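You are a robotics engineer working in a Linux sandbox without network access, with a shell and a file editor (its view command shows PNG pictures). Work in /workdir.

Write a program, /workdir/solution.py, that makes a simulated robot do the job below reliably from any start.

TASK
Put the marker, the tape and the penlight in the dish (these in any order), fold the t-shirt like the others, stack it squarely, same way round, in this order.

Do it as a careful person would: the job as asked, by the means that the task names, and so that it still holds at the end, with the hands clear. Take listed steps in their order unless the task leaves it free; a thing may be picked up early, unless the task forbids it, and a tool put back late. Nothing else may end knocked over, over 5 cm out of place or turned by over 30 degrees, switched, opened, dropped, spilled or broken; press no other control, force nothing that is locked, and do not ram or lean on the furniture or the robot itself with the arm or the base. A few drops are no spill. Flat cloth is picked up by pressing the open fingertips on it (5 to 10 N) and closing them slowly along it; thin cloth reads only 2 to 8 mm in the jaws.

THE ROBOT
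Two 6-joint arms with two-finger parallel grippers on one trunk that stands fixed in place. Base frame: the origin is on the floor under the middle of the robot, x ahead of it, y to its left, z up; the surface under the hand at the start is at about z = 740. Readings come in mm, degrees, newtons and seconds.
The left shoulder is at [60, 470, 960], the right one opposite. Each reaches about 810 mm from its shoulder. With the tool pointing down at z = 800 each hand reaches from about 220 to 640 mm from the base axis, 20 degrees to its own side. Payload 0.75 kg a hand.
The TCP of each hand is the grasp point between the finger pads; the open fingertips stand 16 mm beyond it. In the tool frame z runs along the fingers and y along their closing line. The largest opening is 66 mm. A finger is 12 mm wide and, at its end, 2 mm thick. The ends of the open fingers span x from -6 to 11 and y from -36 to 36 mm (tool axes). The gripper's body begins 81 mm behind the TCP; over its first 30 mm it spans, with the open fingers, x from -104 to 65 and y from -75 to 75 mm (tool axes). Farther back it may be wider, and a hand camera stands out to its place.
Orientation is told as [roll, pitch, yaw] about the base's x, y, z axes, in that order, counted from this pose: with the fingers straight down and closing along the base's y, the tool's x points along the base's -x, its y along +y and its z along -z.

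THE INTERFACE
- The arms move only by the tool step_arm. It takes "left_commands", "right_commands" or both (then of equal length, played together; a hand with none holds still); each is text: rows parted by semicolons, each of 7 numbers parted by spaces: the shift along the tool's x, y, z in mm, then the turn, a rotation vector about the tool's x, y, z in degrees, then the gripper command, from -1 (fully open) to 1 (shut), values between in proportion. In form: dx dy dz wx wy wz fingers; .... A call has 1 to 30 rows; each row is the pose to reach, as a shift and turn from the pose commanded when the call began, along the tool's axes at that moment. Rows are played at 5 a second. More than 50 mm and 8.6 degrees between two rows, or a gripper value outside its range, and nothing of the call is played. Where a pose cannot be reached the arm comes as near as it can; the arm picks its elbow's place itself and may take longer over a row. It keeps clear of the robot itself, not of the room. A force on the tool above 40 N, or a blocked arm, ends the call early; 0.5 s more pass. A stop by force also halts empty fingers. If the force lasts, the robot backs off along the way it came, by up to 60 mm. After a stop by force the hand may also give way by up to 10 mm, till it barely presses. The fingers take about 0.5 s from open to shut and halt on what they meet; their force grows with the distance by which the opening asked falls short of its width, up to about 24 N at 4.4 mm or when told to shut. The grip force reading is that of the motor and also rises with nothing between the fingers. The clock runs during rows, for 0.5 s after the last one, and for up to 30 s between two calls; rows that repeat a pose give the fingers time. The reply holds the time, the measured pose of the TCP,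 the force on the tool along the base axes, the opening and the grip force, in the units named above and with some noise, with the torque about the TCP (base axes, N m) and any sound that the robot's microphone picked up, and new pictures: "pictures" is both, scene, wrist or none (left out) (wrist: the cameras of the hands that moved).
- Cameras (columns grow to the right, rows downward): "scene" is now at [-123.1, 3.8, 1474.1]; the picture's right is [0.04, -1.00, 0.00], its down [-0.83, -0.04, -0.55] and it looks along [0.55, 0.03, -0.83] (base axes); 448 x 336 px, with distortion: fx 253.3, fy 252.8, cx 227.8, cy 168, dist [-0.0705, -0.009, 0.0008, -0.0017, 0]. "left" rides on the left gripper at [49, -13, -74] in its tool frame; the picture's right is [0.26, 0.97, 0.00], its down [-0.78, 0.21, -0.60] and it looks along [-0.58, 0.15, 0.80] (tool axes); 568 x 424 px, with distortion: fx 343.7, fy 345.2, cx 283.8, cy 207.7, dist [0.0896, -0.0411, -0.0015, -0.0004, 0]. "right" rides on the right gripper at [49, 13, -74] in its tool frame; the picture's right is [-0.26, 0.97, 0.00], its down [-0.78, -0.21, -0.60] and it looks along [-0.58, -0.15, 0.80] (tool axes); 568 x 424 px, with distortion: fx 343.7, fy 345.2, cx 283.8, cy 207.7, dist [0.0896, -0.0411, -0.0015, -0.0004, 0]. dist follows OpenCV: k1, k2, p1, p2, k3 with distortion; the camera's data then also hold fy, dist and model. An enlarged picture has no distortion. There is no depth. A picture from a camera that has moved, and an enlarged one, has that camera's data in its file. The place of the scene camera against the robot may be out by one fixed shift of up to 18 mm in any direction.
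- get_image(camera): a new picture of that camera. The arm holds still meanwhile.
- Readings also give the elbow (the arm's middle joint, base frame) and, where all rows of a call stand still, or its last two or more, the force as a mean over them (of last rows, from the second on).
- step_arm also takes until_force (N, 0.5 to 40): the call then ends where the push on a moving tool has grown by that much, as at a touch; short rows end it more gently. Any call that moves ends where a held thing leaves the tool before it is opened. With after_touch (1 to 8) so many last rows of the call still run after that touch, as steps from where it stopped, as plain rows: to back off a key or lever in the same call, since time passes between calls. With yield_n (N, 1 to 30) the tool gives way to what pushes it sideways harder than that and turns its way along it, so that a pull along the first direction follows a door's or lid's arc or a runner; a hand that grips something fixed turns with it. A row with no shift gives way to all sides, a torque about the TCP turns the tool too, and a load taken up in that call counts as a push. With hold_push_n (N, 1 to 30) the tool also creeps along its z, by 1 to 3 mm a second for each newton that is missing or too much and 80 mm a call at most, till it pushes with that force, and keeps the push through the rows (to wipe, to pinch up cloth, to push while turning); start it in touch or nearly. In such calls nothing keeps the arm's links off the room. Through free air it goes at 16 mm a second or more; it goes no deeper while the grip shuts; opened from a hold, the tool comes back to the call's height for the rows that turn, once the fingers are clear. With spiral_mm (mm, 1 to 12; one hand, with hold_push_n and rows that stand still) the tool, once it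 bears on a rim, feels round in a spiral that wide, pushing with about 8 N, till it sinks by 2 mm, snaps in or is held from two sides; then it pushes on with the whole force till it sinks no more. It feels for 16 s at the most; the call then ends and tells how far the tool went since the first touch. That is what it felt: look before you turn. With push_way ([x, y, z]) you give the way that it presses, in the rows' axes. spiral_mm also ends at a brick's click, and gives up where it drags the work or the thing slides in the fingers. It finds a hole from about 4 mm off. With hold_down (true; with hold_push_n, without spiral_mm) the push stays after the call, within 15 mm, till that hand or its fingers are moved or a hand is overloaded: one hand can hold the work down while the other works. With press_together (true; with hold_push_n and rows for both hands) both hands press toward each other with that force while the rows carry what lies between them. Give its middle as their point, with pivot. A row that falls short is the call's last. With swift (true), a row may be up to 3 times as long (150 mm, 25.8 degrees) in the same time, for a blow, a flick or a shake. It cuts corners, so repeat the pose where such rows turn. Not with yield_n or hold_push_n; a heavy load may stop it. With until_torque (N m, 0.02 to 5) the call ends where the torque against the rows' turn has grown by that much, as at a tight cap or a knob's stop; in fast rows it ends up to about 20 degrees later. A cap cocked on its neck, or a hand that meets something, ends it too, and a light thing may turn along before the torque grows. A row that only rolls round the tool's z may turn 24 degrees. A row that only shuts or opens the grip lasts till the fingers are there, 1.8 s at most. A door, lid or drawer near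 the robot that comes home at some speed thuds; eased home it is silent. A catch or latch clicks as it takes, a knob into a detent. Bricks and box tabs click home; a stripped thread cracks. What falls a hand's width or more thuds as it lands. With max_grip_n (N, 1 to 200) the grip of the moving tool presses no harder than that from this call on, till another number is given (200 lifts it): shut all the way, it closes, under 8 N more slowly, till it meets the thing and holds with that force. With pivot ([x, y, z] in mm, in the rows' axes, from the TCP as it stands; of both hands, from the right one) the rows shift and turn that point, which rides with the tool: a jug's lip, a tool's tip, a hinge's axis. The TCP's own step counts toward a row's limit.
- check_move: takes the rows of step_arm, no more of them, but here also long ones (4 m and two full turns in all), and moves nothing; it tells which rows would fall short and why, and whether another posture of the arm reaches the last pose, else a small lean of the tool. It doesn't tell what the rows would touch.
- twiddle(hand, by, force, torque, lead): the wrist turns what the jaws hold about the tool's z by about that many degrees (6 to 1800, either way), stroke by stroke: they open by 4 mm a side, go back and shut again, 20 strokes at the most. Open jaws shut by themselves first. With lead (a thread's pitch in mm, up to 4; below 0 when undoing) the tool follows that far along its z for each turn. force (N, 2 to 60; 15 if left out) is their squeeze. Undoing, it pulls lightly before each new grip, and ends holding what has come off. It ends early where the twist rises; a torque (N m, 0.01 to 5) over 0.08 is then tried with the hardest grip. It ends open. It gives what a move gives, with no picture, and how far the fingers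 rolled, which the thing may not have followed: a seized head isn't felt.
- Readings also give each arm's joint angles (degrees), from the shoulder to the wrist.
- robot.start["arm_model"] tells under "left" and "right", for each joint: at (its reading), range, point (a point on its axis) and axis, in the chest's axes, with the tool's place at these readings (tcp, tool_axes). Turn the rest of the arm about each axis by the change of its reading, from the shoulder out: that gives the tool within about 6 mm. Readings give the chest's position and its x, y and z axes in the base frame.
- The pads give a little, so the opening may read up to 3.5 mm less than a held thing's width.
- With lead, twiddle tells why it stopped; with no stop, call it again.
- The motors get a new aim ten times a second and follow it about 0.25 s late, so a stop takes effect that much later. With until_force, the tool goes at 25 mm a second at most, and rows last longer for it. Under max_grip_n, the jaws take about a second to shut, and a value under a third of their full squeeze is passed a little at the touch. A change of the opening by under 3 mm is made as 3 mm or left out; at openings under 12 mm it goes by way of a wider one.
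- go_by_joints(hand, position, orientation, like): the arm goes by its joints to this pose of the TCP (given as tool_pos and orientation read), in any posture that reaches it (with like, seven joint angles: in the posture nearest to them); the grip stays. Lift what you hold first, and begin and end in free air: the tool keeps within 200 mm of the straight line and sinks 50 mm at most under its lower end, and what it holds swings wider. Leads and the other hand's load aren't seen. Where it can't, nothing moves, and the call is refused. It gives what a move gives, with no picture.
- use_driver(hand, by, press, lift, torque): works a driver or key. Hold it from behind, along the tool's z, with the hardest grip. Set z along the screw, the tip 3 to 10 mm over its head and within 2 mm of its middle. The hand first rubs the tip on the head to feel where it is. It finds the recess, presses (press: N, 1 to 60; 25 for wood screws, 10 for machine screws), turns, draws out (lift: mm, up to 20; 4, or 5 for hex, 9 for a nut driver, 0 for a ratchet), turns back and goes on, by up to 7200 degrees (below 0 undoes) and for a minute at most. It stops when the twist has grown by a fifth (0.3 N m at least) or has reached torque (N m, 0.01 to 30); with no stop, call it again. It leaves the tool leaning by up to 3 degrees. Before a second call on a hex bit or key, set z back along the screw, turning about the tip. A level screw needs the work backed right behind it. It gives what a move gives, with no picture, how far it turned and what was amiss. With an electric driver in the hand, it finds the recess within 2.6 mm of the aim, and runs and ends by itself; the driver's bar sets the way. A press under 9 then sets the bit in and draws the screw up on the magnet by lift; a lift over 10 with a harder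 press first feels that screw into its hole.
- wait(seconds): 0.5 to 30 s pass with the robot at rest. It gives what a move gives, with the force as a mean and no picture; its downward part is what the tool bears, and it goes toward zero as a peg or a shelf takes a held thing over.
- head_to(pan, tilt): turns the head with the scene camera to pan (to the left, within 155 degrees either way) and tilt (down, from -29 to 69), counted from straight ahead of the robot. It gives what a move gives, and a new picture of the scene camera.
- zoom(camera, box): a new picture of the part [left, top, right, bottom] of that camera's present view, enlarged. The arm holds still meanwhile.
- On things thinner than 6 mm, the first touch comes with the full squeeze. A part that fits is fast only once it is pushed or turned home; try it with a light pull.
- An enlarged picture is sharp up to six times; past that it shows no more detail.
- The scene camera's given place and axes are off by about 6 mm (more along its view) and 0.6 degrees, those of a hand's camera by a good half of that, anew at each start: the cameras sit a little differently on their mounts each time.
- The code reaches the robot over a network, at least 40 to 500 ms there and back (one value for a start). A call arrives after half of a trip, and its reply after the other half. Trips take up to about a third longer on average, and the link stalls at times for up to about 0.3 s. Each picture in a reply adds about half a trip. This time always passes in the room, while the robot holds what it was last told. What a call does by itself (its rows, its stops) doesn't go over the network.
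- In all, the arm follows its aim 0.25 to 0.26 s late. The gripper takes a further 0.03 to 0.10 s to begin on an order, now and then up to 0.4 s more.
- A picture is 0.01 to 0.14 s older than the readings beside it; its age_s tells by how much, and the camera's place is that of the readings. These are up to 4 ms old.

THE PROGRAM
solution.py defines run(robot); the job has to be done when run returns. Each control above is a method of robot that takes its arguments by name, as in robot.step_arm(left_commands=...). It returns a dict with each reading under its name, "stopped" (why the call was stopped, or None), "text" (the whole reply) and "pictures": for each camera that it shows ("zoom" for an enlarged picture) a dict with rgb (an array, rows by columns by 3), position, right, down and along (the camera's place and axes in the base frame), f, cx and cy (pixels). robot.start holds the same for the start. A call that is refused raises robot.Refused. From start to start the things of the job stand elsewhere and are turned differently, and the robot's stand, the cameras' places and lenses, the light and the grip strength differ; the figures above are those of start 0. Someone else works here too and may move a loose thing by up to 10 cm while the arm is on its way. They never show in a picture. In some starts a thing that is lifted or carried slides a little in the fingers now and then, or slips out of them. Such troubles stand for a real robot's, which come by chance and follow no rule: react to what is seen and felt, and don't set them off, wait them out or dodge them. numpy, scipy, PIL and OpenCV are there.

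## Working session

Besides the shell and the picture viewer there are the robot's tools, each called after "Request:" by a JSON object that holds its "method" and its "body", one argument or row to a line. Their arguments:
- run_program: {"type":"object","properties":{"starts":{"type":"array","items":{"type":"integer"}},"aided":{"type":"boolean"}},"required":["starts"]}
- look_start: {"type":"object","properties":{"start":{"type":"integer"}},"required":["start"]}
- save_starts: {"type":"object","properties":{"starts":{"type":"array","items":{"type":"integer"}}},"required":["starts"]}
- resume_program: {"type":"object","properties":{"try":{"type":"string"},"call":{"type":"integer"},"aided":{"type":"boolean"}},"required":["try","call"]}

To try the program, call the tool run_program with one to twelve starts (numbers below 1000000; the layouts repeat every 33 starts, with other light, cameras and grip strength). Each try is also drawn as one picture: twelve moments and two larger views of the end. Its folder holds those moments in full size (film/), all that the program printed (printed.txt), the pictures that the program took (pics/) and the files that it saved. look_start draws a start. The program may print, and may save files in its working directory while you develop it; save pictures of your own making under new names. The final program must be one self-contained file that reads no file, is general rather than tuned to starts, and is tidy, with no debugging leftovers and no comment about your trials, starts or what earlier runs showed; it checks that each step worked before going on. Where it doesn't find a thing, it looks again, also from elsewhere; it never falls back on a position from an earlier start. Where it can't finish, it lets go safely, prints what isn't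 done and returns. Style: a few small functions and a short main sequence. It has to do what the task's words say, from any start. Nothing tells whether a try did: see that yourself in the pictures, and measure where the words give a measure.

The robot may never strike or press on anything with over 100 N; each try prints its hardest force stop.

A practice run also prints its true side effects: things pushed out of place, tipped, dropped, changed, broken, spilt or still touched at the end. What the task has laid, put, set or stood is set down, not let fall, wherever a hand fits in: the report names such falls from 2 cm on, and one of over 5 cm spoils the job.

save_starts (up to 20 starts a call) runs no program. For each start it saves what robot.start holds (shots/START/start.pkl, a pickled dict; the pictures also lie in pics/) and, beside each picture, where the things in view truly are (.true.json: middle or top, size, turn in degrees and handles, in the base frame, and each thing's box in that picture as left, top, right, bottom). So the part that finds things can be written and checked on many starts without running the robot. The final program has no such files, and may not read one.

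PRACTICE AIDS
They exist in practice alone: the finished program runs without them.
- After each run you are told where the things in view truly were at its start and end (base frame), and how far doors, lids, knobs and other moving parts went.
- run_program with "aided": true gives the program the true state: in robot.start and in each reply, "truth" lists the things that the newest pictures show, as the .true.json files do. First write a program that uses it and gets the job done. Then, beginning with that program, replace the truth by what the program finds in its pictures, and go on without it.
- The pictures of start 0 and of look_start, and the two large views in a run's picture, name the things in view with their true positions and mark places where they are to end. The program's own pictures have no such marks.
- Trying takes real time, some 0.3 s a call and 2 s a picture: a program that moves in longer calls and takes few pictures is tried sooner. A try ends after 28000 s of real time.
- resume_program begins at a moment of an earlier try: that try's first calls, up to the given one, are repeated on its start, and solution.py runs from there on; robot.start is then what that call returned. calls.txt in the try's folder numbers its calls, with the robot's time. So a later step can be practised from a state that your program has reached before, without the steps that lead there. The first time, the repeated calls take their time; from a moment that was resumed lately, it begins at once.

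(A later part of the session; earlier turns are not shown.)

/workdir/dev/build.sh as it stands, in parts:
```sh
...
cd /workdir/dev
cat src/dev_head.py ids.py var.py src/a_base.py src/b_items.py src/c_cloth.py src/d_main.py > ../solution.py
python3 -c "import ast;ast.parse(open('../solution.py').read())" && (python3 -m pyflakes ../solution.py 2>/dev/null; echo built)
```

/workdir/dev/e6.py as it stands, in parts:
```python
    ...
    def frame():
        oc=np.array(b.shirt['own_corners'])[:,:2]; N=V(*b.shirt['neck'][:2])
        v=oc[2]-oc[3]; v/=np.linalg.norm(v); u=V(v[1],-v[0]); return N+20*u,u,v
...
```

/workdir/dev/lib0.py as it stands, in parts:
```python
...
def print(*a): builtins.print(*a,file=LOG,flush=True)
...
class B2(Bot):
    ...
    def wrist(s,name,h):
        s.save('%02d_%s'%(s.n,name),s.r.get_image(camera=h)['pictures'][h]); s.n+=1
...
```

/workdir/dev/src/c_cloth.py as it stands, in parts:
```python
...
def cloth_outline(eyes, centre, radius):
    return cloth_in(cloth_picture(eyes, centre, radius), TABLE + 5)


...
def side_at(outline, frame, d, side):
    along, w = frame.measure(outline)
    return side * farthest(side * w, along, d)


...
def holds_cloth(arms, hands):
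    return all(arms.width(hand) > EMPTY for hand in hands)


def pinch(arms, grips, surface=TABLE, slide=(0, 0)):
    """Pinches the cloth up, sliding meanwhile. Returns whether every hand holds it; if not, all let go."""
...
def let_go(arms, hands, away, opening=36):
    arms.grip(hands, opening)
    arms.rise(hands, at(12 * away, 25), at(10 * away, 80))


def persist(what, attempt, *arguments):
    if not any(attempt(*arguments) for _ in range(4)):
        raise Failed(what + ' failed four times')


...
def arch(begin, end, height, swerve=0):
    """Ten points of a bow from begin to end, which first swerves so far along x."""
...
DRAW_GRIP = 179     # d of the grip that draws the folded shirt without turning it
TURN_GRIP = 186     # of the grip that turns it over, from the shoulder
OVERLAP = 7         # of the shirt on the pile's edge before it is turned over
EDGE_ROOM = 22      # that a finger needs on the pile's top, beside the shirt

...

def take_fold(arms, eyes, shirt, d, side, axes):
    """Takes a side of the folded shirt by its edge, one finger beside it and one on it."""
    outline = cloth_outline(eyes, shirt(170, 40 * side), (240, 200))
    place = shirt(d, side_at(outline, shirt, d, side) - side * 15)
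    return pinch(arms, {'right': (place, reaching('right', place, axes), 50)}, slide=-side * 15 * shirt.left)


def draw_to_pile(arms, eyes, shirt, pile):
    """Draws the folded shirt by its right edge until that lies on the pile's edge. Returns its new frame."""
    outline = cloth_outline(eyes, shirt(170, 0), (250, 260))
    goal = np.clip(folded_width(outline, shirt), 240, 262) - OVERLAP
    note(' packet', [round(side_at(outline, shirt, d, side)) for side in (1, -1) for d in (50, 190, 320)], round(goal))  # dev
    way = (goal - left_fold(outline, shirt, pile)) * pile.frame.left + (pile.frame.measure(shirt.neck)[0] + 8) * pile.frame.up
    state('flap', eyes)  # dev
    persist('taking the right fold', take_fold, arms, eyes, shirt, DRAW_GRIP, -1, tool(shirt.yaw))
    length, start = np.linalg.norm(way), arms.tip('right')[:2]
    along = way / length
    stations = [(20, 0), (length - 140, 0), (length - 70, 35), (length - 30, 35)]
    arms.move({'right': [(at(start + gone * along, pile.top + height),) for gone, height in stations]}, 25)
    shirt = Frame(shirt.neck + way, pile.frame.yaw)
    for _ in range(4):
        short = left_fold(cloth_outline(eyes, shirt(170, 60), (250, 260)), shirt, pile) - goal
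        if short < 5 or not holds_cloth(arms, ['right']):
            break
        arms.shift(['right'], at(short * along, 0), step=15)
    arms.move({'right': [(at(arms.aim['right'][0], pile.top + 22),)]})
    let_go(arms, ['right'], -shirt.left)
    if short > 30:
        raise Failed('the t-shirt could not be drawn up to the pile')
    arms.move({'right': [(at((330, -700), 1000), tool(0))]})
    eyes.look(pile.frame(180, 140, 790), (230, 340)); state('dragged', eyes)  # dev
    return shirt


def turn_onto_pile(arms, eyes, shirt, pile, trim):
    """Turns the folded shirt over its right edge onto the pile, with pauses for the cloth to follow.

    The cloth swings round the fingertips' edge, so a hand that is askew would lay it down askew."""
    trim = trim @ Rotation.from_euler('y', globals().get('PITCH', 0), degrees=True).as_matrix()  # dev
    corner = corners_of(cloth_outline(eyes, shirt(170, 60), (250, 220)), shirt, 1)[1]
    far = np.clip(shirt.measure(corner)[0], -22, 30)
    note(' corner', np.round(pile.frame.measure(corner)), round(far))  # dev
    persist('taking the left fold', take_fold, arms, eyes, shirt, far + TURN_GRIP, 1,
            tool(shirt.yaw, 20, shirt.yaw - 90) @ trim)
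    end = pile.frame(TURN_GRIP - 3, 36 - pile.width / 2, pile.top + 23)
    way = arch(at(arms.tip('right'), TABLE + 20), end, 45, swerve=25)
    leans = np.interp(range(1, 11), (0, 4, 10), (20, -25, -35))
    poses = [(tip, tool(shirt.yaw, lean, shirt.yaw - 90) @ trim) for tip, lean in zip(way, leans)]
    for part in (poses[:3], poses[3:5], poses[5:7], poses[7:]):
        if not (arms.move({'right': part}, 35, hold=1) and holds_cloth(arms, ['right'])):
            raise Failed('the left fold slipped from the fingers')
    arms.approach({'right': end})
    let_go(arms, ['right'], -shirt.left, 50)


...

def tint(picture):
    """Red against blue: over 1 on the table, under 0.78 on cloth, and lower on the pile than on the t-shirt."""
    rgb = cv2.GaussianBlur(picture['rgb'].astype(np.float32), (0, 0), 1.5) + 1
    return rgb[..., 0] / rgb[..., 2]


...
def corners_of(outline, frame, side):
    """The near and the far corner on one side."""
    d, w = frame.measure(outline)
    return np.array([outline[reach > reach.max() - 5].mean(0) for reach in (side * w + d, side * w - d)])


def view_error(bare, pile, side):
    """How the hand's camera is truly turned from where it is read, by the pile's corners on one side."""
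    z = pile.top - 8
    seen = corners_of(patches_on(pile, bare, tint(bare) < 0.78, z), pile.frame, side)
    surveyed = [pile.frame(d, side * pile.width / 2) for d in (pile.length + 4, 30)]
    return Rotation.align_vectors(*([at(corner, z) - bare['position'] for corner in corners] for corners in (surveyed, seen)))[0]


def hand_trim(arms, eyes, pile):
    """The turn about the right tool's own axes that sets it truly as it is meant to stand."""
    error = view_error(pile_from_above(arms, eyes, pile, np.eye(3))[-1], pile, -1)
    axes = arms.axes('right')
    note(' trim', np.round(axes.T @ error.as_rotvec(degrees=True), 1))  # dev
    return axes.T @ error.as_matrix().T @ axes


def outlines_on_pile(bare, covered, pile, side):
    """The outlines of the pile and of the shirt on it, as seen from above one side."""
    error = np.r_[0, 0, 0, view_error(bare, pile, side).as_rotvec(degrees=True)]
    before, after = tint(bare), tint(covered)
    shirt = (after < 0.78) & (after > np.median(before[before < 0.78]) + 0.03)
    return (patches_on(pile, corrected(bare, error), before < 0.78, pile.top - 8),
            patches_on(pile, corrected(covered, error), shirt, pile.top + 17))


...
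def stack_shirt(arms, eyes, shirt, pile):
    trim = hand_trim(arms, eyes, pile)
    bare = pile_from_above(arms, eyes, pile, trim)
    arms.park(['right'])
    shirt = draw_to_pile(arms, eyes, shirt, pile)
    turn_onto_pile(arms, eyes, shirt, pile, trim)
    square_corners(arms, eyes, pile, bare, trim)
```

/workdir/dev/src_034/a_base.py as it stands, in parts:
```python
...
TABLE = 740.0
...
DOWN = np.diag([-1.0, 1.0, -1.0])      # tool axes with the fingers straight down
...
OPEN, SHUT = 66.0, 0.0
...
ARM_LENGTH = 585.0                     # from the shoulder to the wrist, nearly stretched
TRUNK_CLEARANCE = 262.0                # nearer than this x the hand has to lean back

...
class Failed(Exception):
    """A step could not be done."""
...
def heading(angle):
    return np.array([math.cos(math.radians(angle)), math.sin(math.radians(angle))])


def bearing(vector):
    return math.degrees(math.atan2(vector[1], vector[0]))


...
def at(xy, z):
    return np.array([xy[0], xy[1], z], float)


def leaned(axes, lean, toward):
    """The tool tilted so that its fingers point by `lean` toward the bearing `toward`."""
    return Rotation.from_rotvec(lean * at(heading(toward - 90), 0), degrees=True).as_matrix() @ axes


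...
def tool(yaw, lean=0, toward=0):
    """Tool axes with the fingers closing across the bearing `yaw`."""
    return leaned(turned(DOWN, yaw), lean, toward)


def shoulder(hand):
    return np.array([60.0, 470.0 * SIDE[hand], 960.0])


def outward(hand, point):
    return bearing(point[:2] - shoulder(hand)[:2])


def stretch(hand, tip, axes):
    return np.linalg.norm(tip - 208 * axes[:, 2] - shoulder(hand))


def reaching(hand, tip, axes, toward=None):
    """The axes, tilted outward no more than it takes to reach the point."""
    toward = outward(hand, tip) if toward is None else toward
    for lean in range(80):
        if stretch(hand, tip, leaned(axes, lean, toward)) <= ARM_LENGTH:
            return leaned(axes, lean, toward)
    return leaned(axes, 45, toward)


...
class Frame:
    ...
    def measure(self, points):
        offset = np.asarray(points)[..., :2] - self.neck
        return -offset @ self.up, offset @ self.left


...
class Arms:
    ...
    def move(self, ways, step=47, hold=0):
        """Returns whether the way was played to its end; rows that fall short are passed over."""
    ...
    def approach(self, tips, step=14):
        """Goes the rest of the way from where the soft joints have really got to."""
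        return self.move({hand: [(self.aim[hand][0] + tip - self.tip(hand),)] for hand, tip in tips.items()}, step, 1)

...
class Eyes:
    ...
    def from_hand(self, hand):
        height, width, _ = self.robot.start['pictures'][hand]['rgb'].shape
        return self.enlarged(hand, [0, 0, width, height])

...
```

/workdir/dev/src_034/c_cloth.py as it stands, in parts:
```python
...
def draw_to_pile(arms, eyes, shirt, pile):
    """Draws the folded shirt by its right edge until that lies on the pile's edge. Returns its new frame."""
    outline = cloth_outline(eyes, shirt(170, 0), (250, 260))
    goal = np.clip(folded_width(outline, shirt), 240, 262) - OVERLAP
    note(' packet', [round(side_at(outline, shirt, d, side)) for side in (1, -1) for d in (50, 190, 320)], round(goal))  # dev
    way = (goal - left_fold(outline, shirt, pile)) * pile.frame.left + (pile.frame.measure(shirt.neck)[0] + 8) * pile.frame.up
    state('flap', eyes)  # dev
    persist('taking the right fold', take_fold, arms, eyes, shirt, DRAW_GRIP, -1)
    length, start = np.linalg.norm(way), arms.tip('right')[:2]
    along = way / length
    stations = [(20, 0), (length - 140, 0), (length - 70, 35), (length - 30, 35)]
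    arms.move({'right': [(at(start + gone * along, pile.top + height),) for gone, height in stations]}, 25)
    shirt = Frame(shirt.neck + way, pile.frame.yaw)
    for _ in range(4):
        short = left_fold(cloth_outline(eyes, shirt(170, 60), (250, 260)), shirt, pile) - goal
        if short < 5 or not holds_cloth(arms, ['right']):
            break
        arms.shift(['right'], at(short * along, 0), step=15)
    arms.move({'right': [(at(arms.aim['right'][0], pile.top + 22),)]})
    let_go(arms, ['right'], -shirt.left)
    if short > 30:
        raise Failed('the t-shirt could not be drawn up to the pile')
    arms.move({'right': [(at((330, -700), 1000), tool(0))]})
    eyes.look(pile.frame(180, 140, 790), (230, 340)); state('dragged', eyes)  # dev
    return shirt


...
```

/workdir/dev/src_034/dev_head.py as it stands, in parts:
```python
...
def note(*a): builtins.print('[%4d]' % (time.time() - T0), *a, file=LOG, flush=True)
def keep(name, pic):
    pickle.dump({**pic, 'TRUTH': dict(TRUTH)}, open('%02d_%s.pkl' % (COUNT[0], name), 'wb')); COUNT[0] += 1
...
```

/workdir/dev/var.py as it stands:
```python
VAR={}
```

View /workdir/dev/out/b.png

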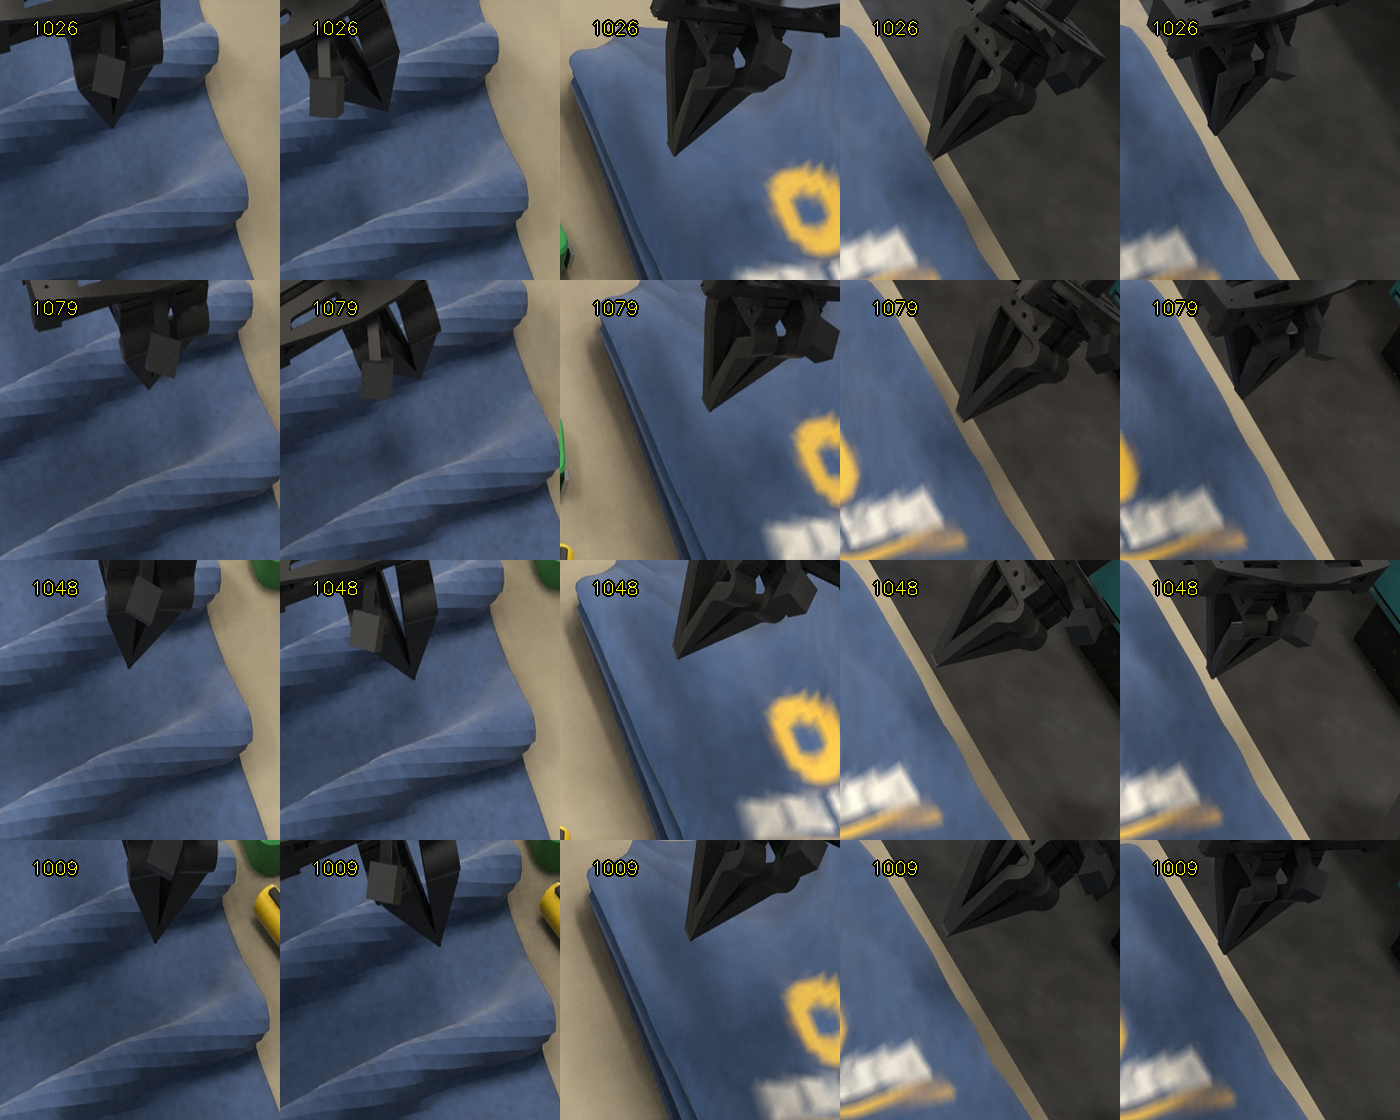

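```bash
cd /workdir/dev; cp -r src src_035; python3 - <<'E'
p='src/a_base.py'; s=open(p).read()
s=s.replace('''def stretch(hand, tip, axes):
    return np.linalg.norm(tip - 208 * axes[:, 2] - shoulder(hand))


def reaching(hand, tip, axes, toward=None):
    """The axes, tilted outward no more than it takes to reach the point."""
    toward = outward(hand, tip) if toward is None else toward
    for lean in range(80):
        if stretch(hand, tip, leaned(axes, lean, toward)) <= ARM_LENGTH:
            return leaned(axes, lean, toward)
    return leaned(axes, 45, toward)
''','''def to_wrist(hand, tip, axes):
    return tip - HAND_LENGTH * axes[:, 2] - shoulder(hand)


def forearm(hand, tip, axes):
    """The direction from the elbow to the wrist."""
    arm = to_wrist(hand, tip, axes)
    slope = math.atan2(arm[2], np.linalg.norm(arm[:2])) - math.acos(min(np.linalg.norm(arm) / ARM_LENGTH, 1))
    return at(math.cos(slope) * heading(bearing(arm)), math.sin(slope))


def untwisted(hand, tip, axes, twist):
    """The pose to ask for to get this one, if the forearm is rolled by `twist` (radians) more than it reads.

    For the place of an upright hand, the head camera's calibration has made up for that already."""
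    roll = twist * forearm(hand, tip, axes)
    return tip - np.cross(roll, HAND_LENGTH * (axes[:, 2] - DOWN[:, 2])), Rotation.from_rotvec(-roll).as_matrix() @ axes


def reaching(hand, tip, axes, toward=None):
    """The axes, tilted outward no more than it takes to reach the point."""
    toward = outward(hand, tip) if toward is None else toward
    for lean in range(80):
        if np.linalg.norm(to_wrist(hand, tip, leaned(axes, lean, toward))) <= ARM_LENGTH:
            return leaned(axes, lean, toward)
    return leaned(axes, 45, toward)
''')
s=s.replace('''TRUNK_CLEARANCE = 262.0 ''','''HAND_LENGTH = 208.0                    # from the wrist to the fingertips
TRUNK_CLEARANCE = 262.0 ''')
open(p,'w').write(s)
p='src/c_cloth.py'; s=open(p).read()
def swap(a,b,new):
    global s
    s=s.replace(s[s.index(a):s.index(b)],new)
swap('def take_fold','def draw_to_pile','''def take_fold(arms, eyes, shirt, d, side, twist=0):
    """Takes a side of the folded shirt by its edge, one finger beside it and one on it."""
    outline = cloth_outline(eyes, shirt(170, 40 * side), (240, 200))
    place = shirt(d, side_at(outline, shirt, d, side) - side * 15)
    place, axes = untwisted('right', place, tool(shirt.yaw, 20 * (side > 0), shirt.yaw - 90), twist)
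    return pinch(arms, {'right': (place, reaching('right', place, axes), 50)}, place[2], -side * 15 * shirt.left)


''')
s=s.replace("shirt, DRAW_GRIP, -1, tool(shirt.yaw))","shirt, DRAW_GRIP, -1)")
swap('def turn_onto_pile','def tint(','''def turn_onto_pile(arms, eyes, shirt, pile, twist):
    """Turns the folded shirt over its right edge onto the pile, with pauses for the cloth to follow."""
    corner = corners_of(cloth_outline(eyes, shirt(170, 60), (250, 220)), shirt, 1)[1]
    far = np.clip(shirt.measure(corner)[0], -22, 30)
    note(' corner', np.round(pile.frame.measure(corner)), round(far))  # dev
    persist('taking the left fold', take_fold, arms, eyes, shirt, far + TURN_GRIP, 1, twist)
    end = pile.frame(TURN_END, 36 - pile.width / 2, pile.top + 23)
    way = arch(at(arms.tip('right'), TABLE + 20), end, 45, swerve=25)
    leans = np.interp(range(1, 11), (0, 4, 10), (20, -25, -35))
    poses = [untwisted('right', tip, tool(shirt.yaw, lean, shirt.yaw - 90), twist) for tip, lean in zip(way, leans)]
    for part in (poses[:3], poses[3:5], poses[5:7], poses[7:]):
        if not (arms.move({'right': part}, 35, hold=1) and holds_cloth(arms, ['right'])):
            raise Failed('the left fold slipped from the fingers')
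    arms.approach({'right': poses[-1][0]})
    let_go(arms, ['right'], -shirt.left, 50)


def pile_from_above(arms, eyes, pile, twist, sides=(-1, 1)):
    """Pictures of the pile's right and left side by the right hand's camera, always from the same places."""
    pictures, tip, axes = {}, arms.aim['right'][0], tool(pile.frame.yaw - 75)
    arms.move({'right': [(at(tip, max(tip[2], 920)),), (pile.frame(160, -15, 1080), axes, SHUT)]}, hold=1)
    trailing = arms.tip('right') - arms.aim['right'][0]
    for side in sides:
        place = pile.frame(190, 186 if side > 0 else -30, 1080)
        arms.move({'right': [untwisted('right', place - trailing, axes, twist)]}, hold=2)
        pictures[side] = eyes.from_hand('right')
        if len(sides) > 1: keep('wpile%d' % (side > 0), pictures[side])  # dev
    return pictures


''')
swap('def hand_trim','def outlines_on_pile','''def forearm_twist(arms, eyes, pile):
    """How much farther the right forearm is rolled than it reads, by how the hand's camera misplaces the pile."""
    error = view_error(pile_from_above(arms, eyes, pile, 0, [-1])[-1], pile, -1)
    note(' trim', np.round(error.as_rotvec(degrees=True), 1), round(error.as_rotvec(degrees=True) @ forearm('right', arms.tip('right'), arms.axes('right')), 1))  # dev
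    return np.clip(error.as_rotvec() @ forearm('right', arms.tip('right'), arms.axes('right')), -0.15, 0.15)


''')
s=s.replace("trim = hand_trim(","twist = forearm_twist(").replace(", trim)",", twist)")
s=s.replace("TURN_GRIP = 186     # of the grip that turns it over, from the shoulder\n","TURN_GRIP = 186     # of the grip that turns it over, from the shoulder\nTURN_END = 183      # of that grip on the pile\n")
open(p,'w').write(s)
E
grep -n "trim\|stretch(" src/*.py | cut -c1-120; echo "VAR={s:{'TURN_END':177} for s in (1082,1080,1076,1088,1045,1064)}" > var.py; ./build.sh; python3 mock.py 2; grep trim /tmp/mock/log.txt; python3 -c "
print([(s,s%33) for s in (1059,1079,1081,1063,1044,1042,1082,1080,1076,1088,1045,1064)])"
```

```text
src/c_cloth.py:407:    note(' trim', np.round(error.as_rotvec(degrees=True), 1), round(error.as_rotvec(degrees=True) @ f
built
Stopped, as an edge of the t-shirt lies 59 mm from the pile's. Not made sure of: stacking it squarely, putting the full dish back.
2 154 238.50000000000014
[   0]  trim [-4.7 -0.1 -0.8] -4.2
[(1059, 3), (1079, 23), (1081, 25), (1063, 7), (1044, 21), (1042, 19), (1082, 26), (1080, 24), (1076, 20), (1088, 32), (1045, 22), (1064, 8)]
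```

Request:
{"method": "run_program", "body": {
  "starts": [1059,1079,1081,1063,1044,1042,1082,1080,1076,1088,1045,1064],
  "aided": true
}}

```text
start 1059: the program ran to its end; ended at 355 s after 290 calls; force stops 0; side effects: none; picture: runs/037_start1059/film.png
truly, at the start (base frame, mm): marker middle [372.0, -355.0, 751.0], turned -23.0 degrees; dish top [417.0, 321.0, 744.0], turned -78.0 degrees; tape middle [497.0, -373.0, 753.0], turned -81.0 degrees; penlight middle [583.0, 362.0, 749.0], turned -50.0 degrees; work t-shirt middle [590.0, -58.0, 750.0], its own corners (two of the hem, then the upper outer ends) [[352.0, -292.0, 742.0], [281.0, 175.0, 750.0], [669.0, 280.0, 747.0], [779.0, -398.0, 744.0]], the middle of its top edge [823.0, -59.0, 742.0], 73% lying open; dish middle [417.0, 321.0, 755.0], turned -78.0 degrees
truly, at the end (base frame, mm): marker middle [433.0, 281.0, 755.0], turned -166.0 degrees; dish top [421.0, 321.0, 744.0], turned -77.0 degrees; tape middle [473.0, 336.0, 757.0], turned 11.0 degrees; penlight middle [380.0, 351.0, 753.0], turned 14.0 degrees; work t-shirt middle [469.0, -587.0, 792.0], its own corners (two of the hem, then the upper outer ends) [[575.0, -462.0, 798.0], [575.0, -699.0, 787.0], [505.0, -542.0, 787.0], [472.0, -527.0, 783.0]], the middle of its top edge [649.0, -593.0, 781.0], 28% lying open; folded t-shirt middle [485.0, -590.0, 769.0], turned -90.0 degrees; folded t-shirt middle [502.0, -598.0, 749.0], turned -92.0 degrees
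The job is done.

start 1079: the program ran to its end; ended at 412 s after 291 calls; force stops 0; side effects: none; picture: runs/037_start1079/film.png
truly, at the start (base frame, mm): marker middle [297.0, -334.0, 751.0], turned -24.0 degrees; dish top [292.0, 337.0, 744.0], turned -87.0 degrees; tape middle [429.0, -359.0, 753.0], turned -105.0 degrees; penlight middle [433.0, 276.0, 749.0], turned -62.0 degrees; work t-shirt middle [490.0, -58.0, 750.0], its own corners (two of the hem, then the upper outer ends) [[252.0, -292.0, 742.0], [181.0, 175.0, 750.0], [569.0, 280.0, 747.0], [679.0, -398.0, 744.0]], the middle of its top edge [723.0, -59.0, 742.0], 73% lying open; dish middle [292.0, 337.0, 755.0], turned -87.0 degrees; folded t-shirt middle [382.0, -586.0, 769.0], turned -89.0 degrees; folded t-shirt middle [400.0, -593.0, 749.0], turned -91.0 degrees
truly, at the end (base frame, mm): marker middle [288.0, 292.0, 755.0], turned 179.0 degrees; dish top [289.0, 332.0, 744.0], turned -89.0 degrees; tape middle [344.0, 337.0, 757.0], turned -3.0 degrees; penlight middle [259.0, 366.0, 753.0], turned 0.0 degrees; work t-shirt middle [373.0, -590.0, 792.0], its own corners (two of the hem, then the upper outer ends) [[479.0, -470.0, 797.0], [490.0, -687.0, 786.0], [396.0, -535.0, 782.0], [378.0, -527.0, 795.0]], the middle of its top edge [556.0, -601.0, 781.0], 28% lying open; folded t-shirt middle [382.0, -585.0, 769.0], turned -89.0 degrees; folded t-shirt middle [399.0, -591.0, 749.0], turned -91.0 degrees
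The job is done.

start 1081: the program ran to its end; ended at 353 s after 300 calls; force stops 0; side effects: none; picture: runs/037_start1081/film.png
truly, at the start (base frame, mm): marker middle [290.0, -348.0, 751.0], turned -24.0 degrees; dish top [303.0, 329.0, 744.0], turned -79.0 degrees; tape middle [474.0, -357.0, 753.0], turned -89.0 degrees; penlight middle [563.0, 376.0, 749.0], turned 133.0 degrees; work t-shirt middle [490.0, -58.0, 750.0], its own corners (two of the hem, then the upper outer ends) [[252.0, -292.0, 742.0], [181.0, 175.0, 750.0], [569.0, 280.0, 747.0], [679.0, -398.0, 744.0]], the middle of its top edge [723.0, -59.0, 742.0], 73% lying open; dish middle [303.0, 329.0, 755.0], turned -79.0 degrees
truly, at the end (base frame, mm): marker middle [307.0, 291.0, 755.0], turned -169.0 degrees; dish top [304.0, 329.0, 744.0], turned -78.0 degrees; tape middle [354.0, 346.0, 757.0], turned 10.0 degrees; penlight middle [266.0, 361.0, 753.0], turned -167.0 degrees; work t-shirt middle [380.0, -593.0, 792.0], its own corners (two of the hem, then the upper outer ends) [[511.0, -475.0, 794.0], [483.0, -695.0, 788.0], [435.0, -541.0, 781.0], [377.0, -533.0, 780.0]], the middle of its top edge [565.0, -594.0, 781.0], 30% lying open; folded t-shirt middle [381.0, -585.0, 769.0], turned -89.0 degrees; folded t-shirt middle [399.0, -592.0, 749.0], turned -91.0 degrees
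The job is done.

start 1063: the program ran to its end; ended at 379 s after 306 calls; force stops 0; side effects: none; picture: runs/037_start1063/film.png
truly, at the start (base frame, mm): marker middle [269.0, -334.0, 751.0], turned -2.0 degrees; dish top [297.0, 370.0, 744.0], turned -84.0 degrees; tape middle [453.0, -322.0, 753.0], turned -82.0 degrees; penlight middle [487.0, 429.0, 749.0], turned 98.0 degrees; work t-shirt middle [490.0, -8.0, 750.0], its own corners (two of the hem, then the upper outer ends) [[252.0, -242.0, 742.0], [181.0, 225.0, 750.0], [569.0, 330.0, 747.0], [679.0, -348.0, 744.0]], the middle of its top edge [723.0, -9.0, 742.0], 73% lying open; dish middle [297.0, 370.0, 755.0], turned -84.0 degrees
truly, at the end (base frame, mm): marker middle [300.0, 335.0, 755.0], turned -177.0 degrees; dish top [296.0, 373.0, 744.0], turned -85.0 degrees; tape middle [349.0, 389.0, 757.0], turned 2.0 degrees; penlight middle [268.0, 409.0, 753.0], turned -174.0 degrees; work t-shirt middle [370.0, -536.0, 792.0], its own corners (two of the hem, then the upper outer ends) [[489.0, -421.0, 790.0], [479.0, -643.0, 788.0], [394.0, -491.0, 791.0], [382.0, -475.0, 789.0]], the middle of its top edge [557.0, -544.0, 781.0], 29% lying open; folded t-shirt middle [382.0, -535.0, 769.0], turned -89.0 degrees; folded t-shirt middle [400.0, -541.0, 749.0], turned -91.0 degrees; dish middle [296.0, 373.0, 755.0], turned -85.0 degrees
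The job is done.

start 1044: the program ran to its end; ended at 383 s after 288 calls; force stops 0; side effects: none; picture: runs/037_start1044/film.png
truly, at the start (base frame, mm): marker middle [312.0, -365.0, 751.0], turned 13.0 degrees; dish top [324.0, 351.0, 744.0], turned -91.0 degrees; tape middle [426.0, -337.0, 753.0], turned -95.0 degrees; penlight middle [521.0, 339.0, 749.0], turned 162.0 degrees; work t-shirt middle [490.0, -58.0, 750.0], its own corners (two of the hem, then the upper outer ends) [[252.0, -292.0, 742.0], [181.0, 175.0, 750.0], [569.0, 280.0, 747.0], [679.0, -398.0, 744.0]], the middle of its top edge [723.0, -59.0, 742.0], 73% lying open; dish middle [324.0, 351.0, 755.0], turned -91.0 degrees; folded t-shirt middle [382.0, -586.0, 769.0], turned -89.0 degrees
truly, at the end (base frame, mm): marker middle [298.0, 308.0, 755.0], turned 167.0 degrees; dish top [315.0, 347.0, 744.0], turned -98.0 degrees; tape middle [359.0, 347.0, 757.0], turned -10.0 degrees; penlight middle [292.0, 393.0, 753.0], turned 175.0 degrees; work t-shirt middle [376.0, -596.0, 792.0], its own corners (two of the hem, then the upper outer ends) [[499.0, -481.0, 799.0], [483.0, -692.0, 789.0], [413.0, -525.0, 785.0], [370.0, -545.0, 790.0]], the middle of its top edge [567.0, -597.0, 781.0], 28% lying open; folded t-shirt middle [381.0, -584.0, 769.0], turned -89.0 degrees; folded t-shirt middle [399.0, -590.0, 749.0], turned -91.0 degrees
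The job is done.

start 1042: the program ran to its end; ended at 400 s after 314 calls; force stops 1, the hardest at 40 N; side effects: none; picture: runs/037_start1042/film.png
truly, at the start (base frame, mm): marker middle [424.0, -338.0, 751.0], turned 23.0 degrees; dish top [347.0, 307.0, 744.0], turned -87.0 degrees; tape middle [532.0, -342.0, 753.0], turned -86.0 degrees; penlight middle [519.0, 437.0, 749.0], turned 56.0 degrees; work t-shirt middle [540.0, -58.0, 750.0], its own corners (two of the hem, then the upper outer ends) [[302.0, -292.0, 742.0], [231.0, 175.0, 750.0], [619.0, 280.0, 747.0], [729.0, -398.0, 744.0]], the middle of its top edge [773.0, -59.0, 742.0], 73% lying open; dish middle [347.0, 307.0, 755.0], turned -87.0 degrees
truly, at the end (base frame, mm): marker middle [338.0, 264.0, 755.0], turned -180.0 degrees; dish top [343.0, 304.0, 744.0], turned -89.0 degrees; tape middle [393.0, 311.0, 757.0], turned 1.0 degrees; penlight middle [315.0, 342.0, 753.0], turned 3.0 degrees; work t-shirt middle [442.0, -585.0, 793.0], its own corners (two of the hem, then the upper outer ends) [[555.0, -450.0, 798.0], [550.0, -691.0, 791.0], [478.0, -565.0, 788.0], [441.0, -504.0, 801.0]], the middle of its top edge [627.0, -571.0, 770.0], 31% lying open; folded t-shirt middle [435.0, -586.0, 769.0], turned -89.0 degrees; folded t-shirt middle [453.0, -592.0, 749.0], turned -91.0 degrees
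Stopped, as an edge of the t-shirt lies 26 mm from the pile's. Not made sure of: stacking it squarely, putting the full dish back.

start 1082: the program ran to its end; ended at 352 s after 287 calls; force stops 0; side effects: none; picture: runs/037_start1082/film.png
truly, at the start (base frame, mm): marker middle [328.0, -330.0, 751.0], turned 0.0 degrees; dish top [303.0, 278.0, 744.0], turned -97.0 degrees; tape middle [451.0, -357.0, 753.0], turned -76.0 degrees; penlight middle [481.0, 327.0, 749.0], turned -32.0 degrees; work t-shirt middle [490.0, -58.0, 750.0], its own corners (two of the hem, then the upper outer ends) [[252.0, -292.0, 742.0], [181.0, 175.0, 750.0], [569.0, 280.0, 747.0], [679.0, -398.0, 744.0]], the middle of its top edge [723.0, -59.0, 742.0], 73% lying open; dish middle [303.0, 278.0, 755.0], turned -97.0 degrees; folded t-shirt middle [382.0, -586.0, 769.0], turned -89.0 degrees
truly, at the end (base frame, mm): marker middle [316.0, 245.0, 755.0], turned -170.0 degrees; dish top [315.0, 280.0, 744.0], turned -87.0 degrees; tape middle [367.0, 291.0, 757.0], turned 5.0 degrees; penlight middle [284.0, 314.0, 753.0], turned 11.0 degrees; work t-shirt middle [373.0, -588.0, 793.0], its own corners (two of the hem, then the upper outer ends) [[481.0, -468.0, 792.0], [479.0, -687.0, 789.0], [378.0, -558.0, 786.0], [371.0, -500.0, 780.0]], the middle of its top edge [565.0, -595.0, 781.0], 29% lying open; folded t-shirt middle [381.0, -587.0, 769.0], turned -90.0 degrees; folded t-shirt middle [399.0, -592.0, 749.0], turned -91.0 degrees
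The job is done.

start 1080: the program ran to its end; ended at 449 s after 288 calls; force stops 0; side effects: none; picture: runs/037_start1080/film.png
truly, at the start (base frame, mm): marker middle [272.0, -314.0, 751.0], turned 12.0 degrees; dish top [309.0, 366.0, 744.0], turned -91.0 degrees; tape middle [461.0, -319.0, 753.0], turned -104.0 degrees; penlight middle [492.0, 413.0, 749.0], turned -72.0 degrees; work t-shirt middle [490.0, -8.0, 750.0], its own corners (two of the hem, then the upper outer ends) [[252.0, -242.0, 742.0], [181.0, 225.0, 750.0], [569.0, 330.0, 747.0], [679.0, -348.0, 744.0]], the middle of its top edge [723.0, -9.0, 742.0], 73% lying open; dish middle [309.0, 366.0, 755.0], turned -91.0 degrees
truly, at the end (base frame, mm): marker middle [314.0, 326.0, 755.0], turned -179.0 degrees; dish top [310.0, 366.0, 744.0], turned -90.0 degrees; tape middle [364.0, 370.0, 757.0], turned -1.0 degrees; penlight middle [279.0, 403.0, 753.0], turned 1.0 degrees; work t-shirt middle [374.0, -541.0, 792.0], its own corners (two of the hem, then the upper outer ends) [[491.0, -422.0, 800.0], [488.0, -637.0, 787.0], [414.0, -479.0, 786.0], [370.0, -474.0, 782.0]], the middle of its top edge [560.0, -544.0, 781.0], 29% lying open; folded t-shirt middle [382.0, -536.0, 769.0], turned -89.0 degrees; folded t-shirt middle [400.0, -542.0, 749.0], turned -91.0 degrees; dish middle [310.0, 366.0, 755.0], turned -90.0 degrees
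The job is done.

start 1076: the program ran to its end; ended at 395 s after 291 calls; force stops 1, the hardest at 48 N; side effects: none; picture: runs/037_start1076/film.png
truly, at the start (base frame, mm): marker middle [279.0, -379.0, 751.0], turned -5.0 degrees; dish top [302.0, 288.0, 744.0], turned -109.0 degrees; tape middle [401.0, -389.0, 753.0], turned -107.0 degrees; penlight middle [442.0, 269.0, 749.0], turned -94.0 degrees; work t-shirt middle [490.0, -108.0, 750.0], its own corners (two of the hem, then the upper outer ends) [[252.0, -342.0, 742.0], [181.0, 125.0, 750.0], [569.0, 230.0, 747.0], [679.0, -448.0, 744.0]], the middle of its top edge [723.0, -109.0, 742.0], 73% lying open; dish middle [302.0, 288.0, 755.0], turned -109.0 degrees
truly, at the end (base frame, mm): marker middle [273.0, 245.0, 755.0], turned 160.0 degrees; dish top [296.0, 283.0, 744.0], turned -108.0 degrees; tape middle [343.0, 275.0, 757.0], turned -20.0 degrees; penlight middle [278.0, 328.0, 753.0], turned -21.0 degrees; work t-shirt middle [370.0, -639.0, 793.0], its own corners (two of the hem, then the upper outer ends) [[478.0, -509.0, 795.0], [489.0, -739.0, 786.0], [378.0, -606.0, 784.0], [364.0, -573.0, 782.0]], the middle of its top edge [559.0, -646.0, 781.0], 29% lying open; folded t-shirt middle [380.0, -635.0, 769.0], turned -89.0 degrees; folded t-shirt middle [399.0, -642.0, 749.0], turned -91.0 degrees
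The job is done.

start 1088: the program ran to its end; ended at 426 s after 297 calls; force stops 0; side effects: none; picture: runs/037_start1088/film.png
truly, at the start (base frame, mm): marker middle [324.0, -318.0, 751.0], turned -9.0 degrees; dish top [347.0, 354.0, 744.0], turned -94.0 degrees; tape middle [542.0, -317.0, 753.0], turned -118.0 degrees; penlight middle [563.0, 443.0, 749.0], turned 156.0 degrees; work t-shirt middle [540.0, -8.0, 750.0], its own corners (two of the hem, then the upper outer ends) [[302.0, -242.0, 742.0], [231.0, 225.0, 750.0], [619.0, 330.0, 747.0], [729.0, -348.0, 744.0]], the middle of its top edge [773.0, -9.0, 742.0], 73% lying open; dish middle [347.0, 354.0, 755.0], turned -94.0 degrees
truly, at the end (base frame, mm): marker middle [342.0, 331.0, 755.0], turned -173.0 degrees; dish top [348.0, 363.0, 744.0], turned -88.0 degrees; tape middle [396.0, 377.0, 757.0], turned 7.0 degrees; penlight middle [313.0, 401.0, 753.0], turned -178.0 degrees; work t-shirt middle [427.0, -552.0, 793.0], its own corners (two of the hem, then the upper outer ends) [[528.0, -425.0, 788.0], [547.0, -653.0, 791.0], [436.0, -502.0, 784.0], [421.0, -502.0, 794.0]], the middle of its top edge [617.0, -557.0, 781.0], 28% lying open; folded t-shirt middle [432.0, -535.0, 769.0], turned -89.0 degrees; folded t-shirt middle [450.0, -542.0, 749.0], turned -91.0 degrees; dish middle [348.0, 363.0, 755.0], turned -88.0 degrees
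The job is done.

start 1045: the program ran to its end; ended at 419 s after 283 calls; force stops 0; side effects: none; picture: runs/037_start1045/film.png
truly, at the start (base frame, mm): marker middle [380.0, -272.0, 751.0], turned 8.0 degrees; dish top [349.0, 351.0, 744.0], turned -102.0 degrees; tape middle [529.0, -307.0, 753.0], turned -95.0 degrees; penlight middle [512.0, 366.0, 749.0], turned -100.0 degrees; work t-shirt middle [540.0, -8.0, 750.0], its own corners (two of the hem, then the upper outer ends) [[302.0, -242.0, 742.0], [231.0, 225.0, 750.0], [619.0, 330.0, 747.0], [729.0, -348.0, 744.0]], the middle of its top edge [773.0, -9.0, 742.0], 73% lying open; dish middle [349.0, 351.0, 755.0], turned -102.0 degrees; folded t-shirt middle [432.0, -536.0, 769.0], turned -89.0 degrees; folded t-shirt middle [450.0, -543.0, 749.0], turned -91.0 degrees
truly, at the end (base frame, mm): marker middle [324.0, 316.0, 755.0], turned 165.0 degrees; dish top [341.0, 353.0, 744.0], turned -104.0 degrees; tape middle [391.0, 349.0, 757.0], turned -16.0 degrees; penlight middle [321.0, 400.0, 753.0], turned -16.0 degrees; work t-shirt middle [436.0, -545.0, 792.0], its own corners (two of the hem, then the upper outer ends) [[560.0, -432.0, 797.0], [554.0, -645.0, 787.0], [455.0, -486.0, 784.0], [431.0, -492.0, 787.0]], the middle of its top edge [624.0, -545.0, 770.0], 28% lying open; folded t-shirt middle [432.0, -536.0, 769.0], turned -89.0 degrees; folded t-shirt middle [450.0, -542.0, 749.0], turned -91.0 degrees
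The job is done.

start 1064: the program ran to its end; ended at 482 s after 301 calls; force stops 0; side effects: none; picture: runs/037_start1064/film.png
truly, at the start (base frame, mm): marker middle [296.0, -342.0, 751.0], turned -32.0 degrees; dish top [356.0, 277.0, 744.0], turned -100.0 degrees; tape middle [476.0, -343.0, 753.0], turned -84.0 degrees; penlight middle [559.0, 372.0, 749.0], turned -119.0 degrees; work t-shirt middle [490.0, -58.0, 750.0], its own corners (two of the hem, then the upper outer ends) [[252.0, -292.0, 742.0], [181.0, 175.0, 750.0], [569.0, 280.0, 747.0], [679.0, -398.0, 744.0]], the middle of its top edge [723.0, -59.0, 742.0], 73% lying open; dish middle [356.0, 277.0, 755.0], turned -100.0 degrees; folded t-shirt middle [382.0, -586.0, 769.0], turned -89.0 degrees; folded t-shirt middle [400.0, -593.0, 749.0], turned -91.0 degrees
truly, at the end (base frame, mm): marker middle [348.0, 236.0, 755.0], turned 173.0 degrees; dish top [353.0, 277.0, 744.0], turned -98.0 degrees; tape middle [407.0, 274.0, 757.0], turned -10.0 degrees; penlight middle [327.0, 315.0, 753.0], turned 171.0 degrees; work t-shirt middle [371.0, -583.0, 792.0], its own corners (two of the hem, then the upper outer ends) [[490.0, -467.0, 798.0], [485.0, -681.0, 791.0], [394.0, -553.0, 785.0], [363.0, -529.0, 782.0]], the middle of its top edge [557.0, -586.0, 781.0], 29% lying open; folded t-shirt middle [382.0, -585.0, 769.0], turned -89.0 degrees; folded t-shirt middle [400.0, -592.0, 749.0], turned -91.0 degrees
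The job is done.
```

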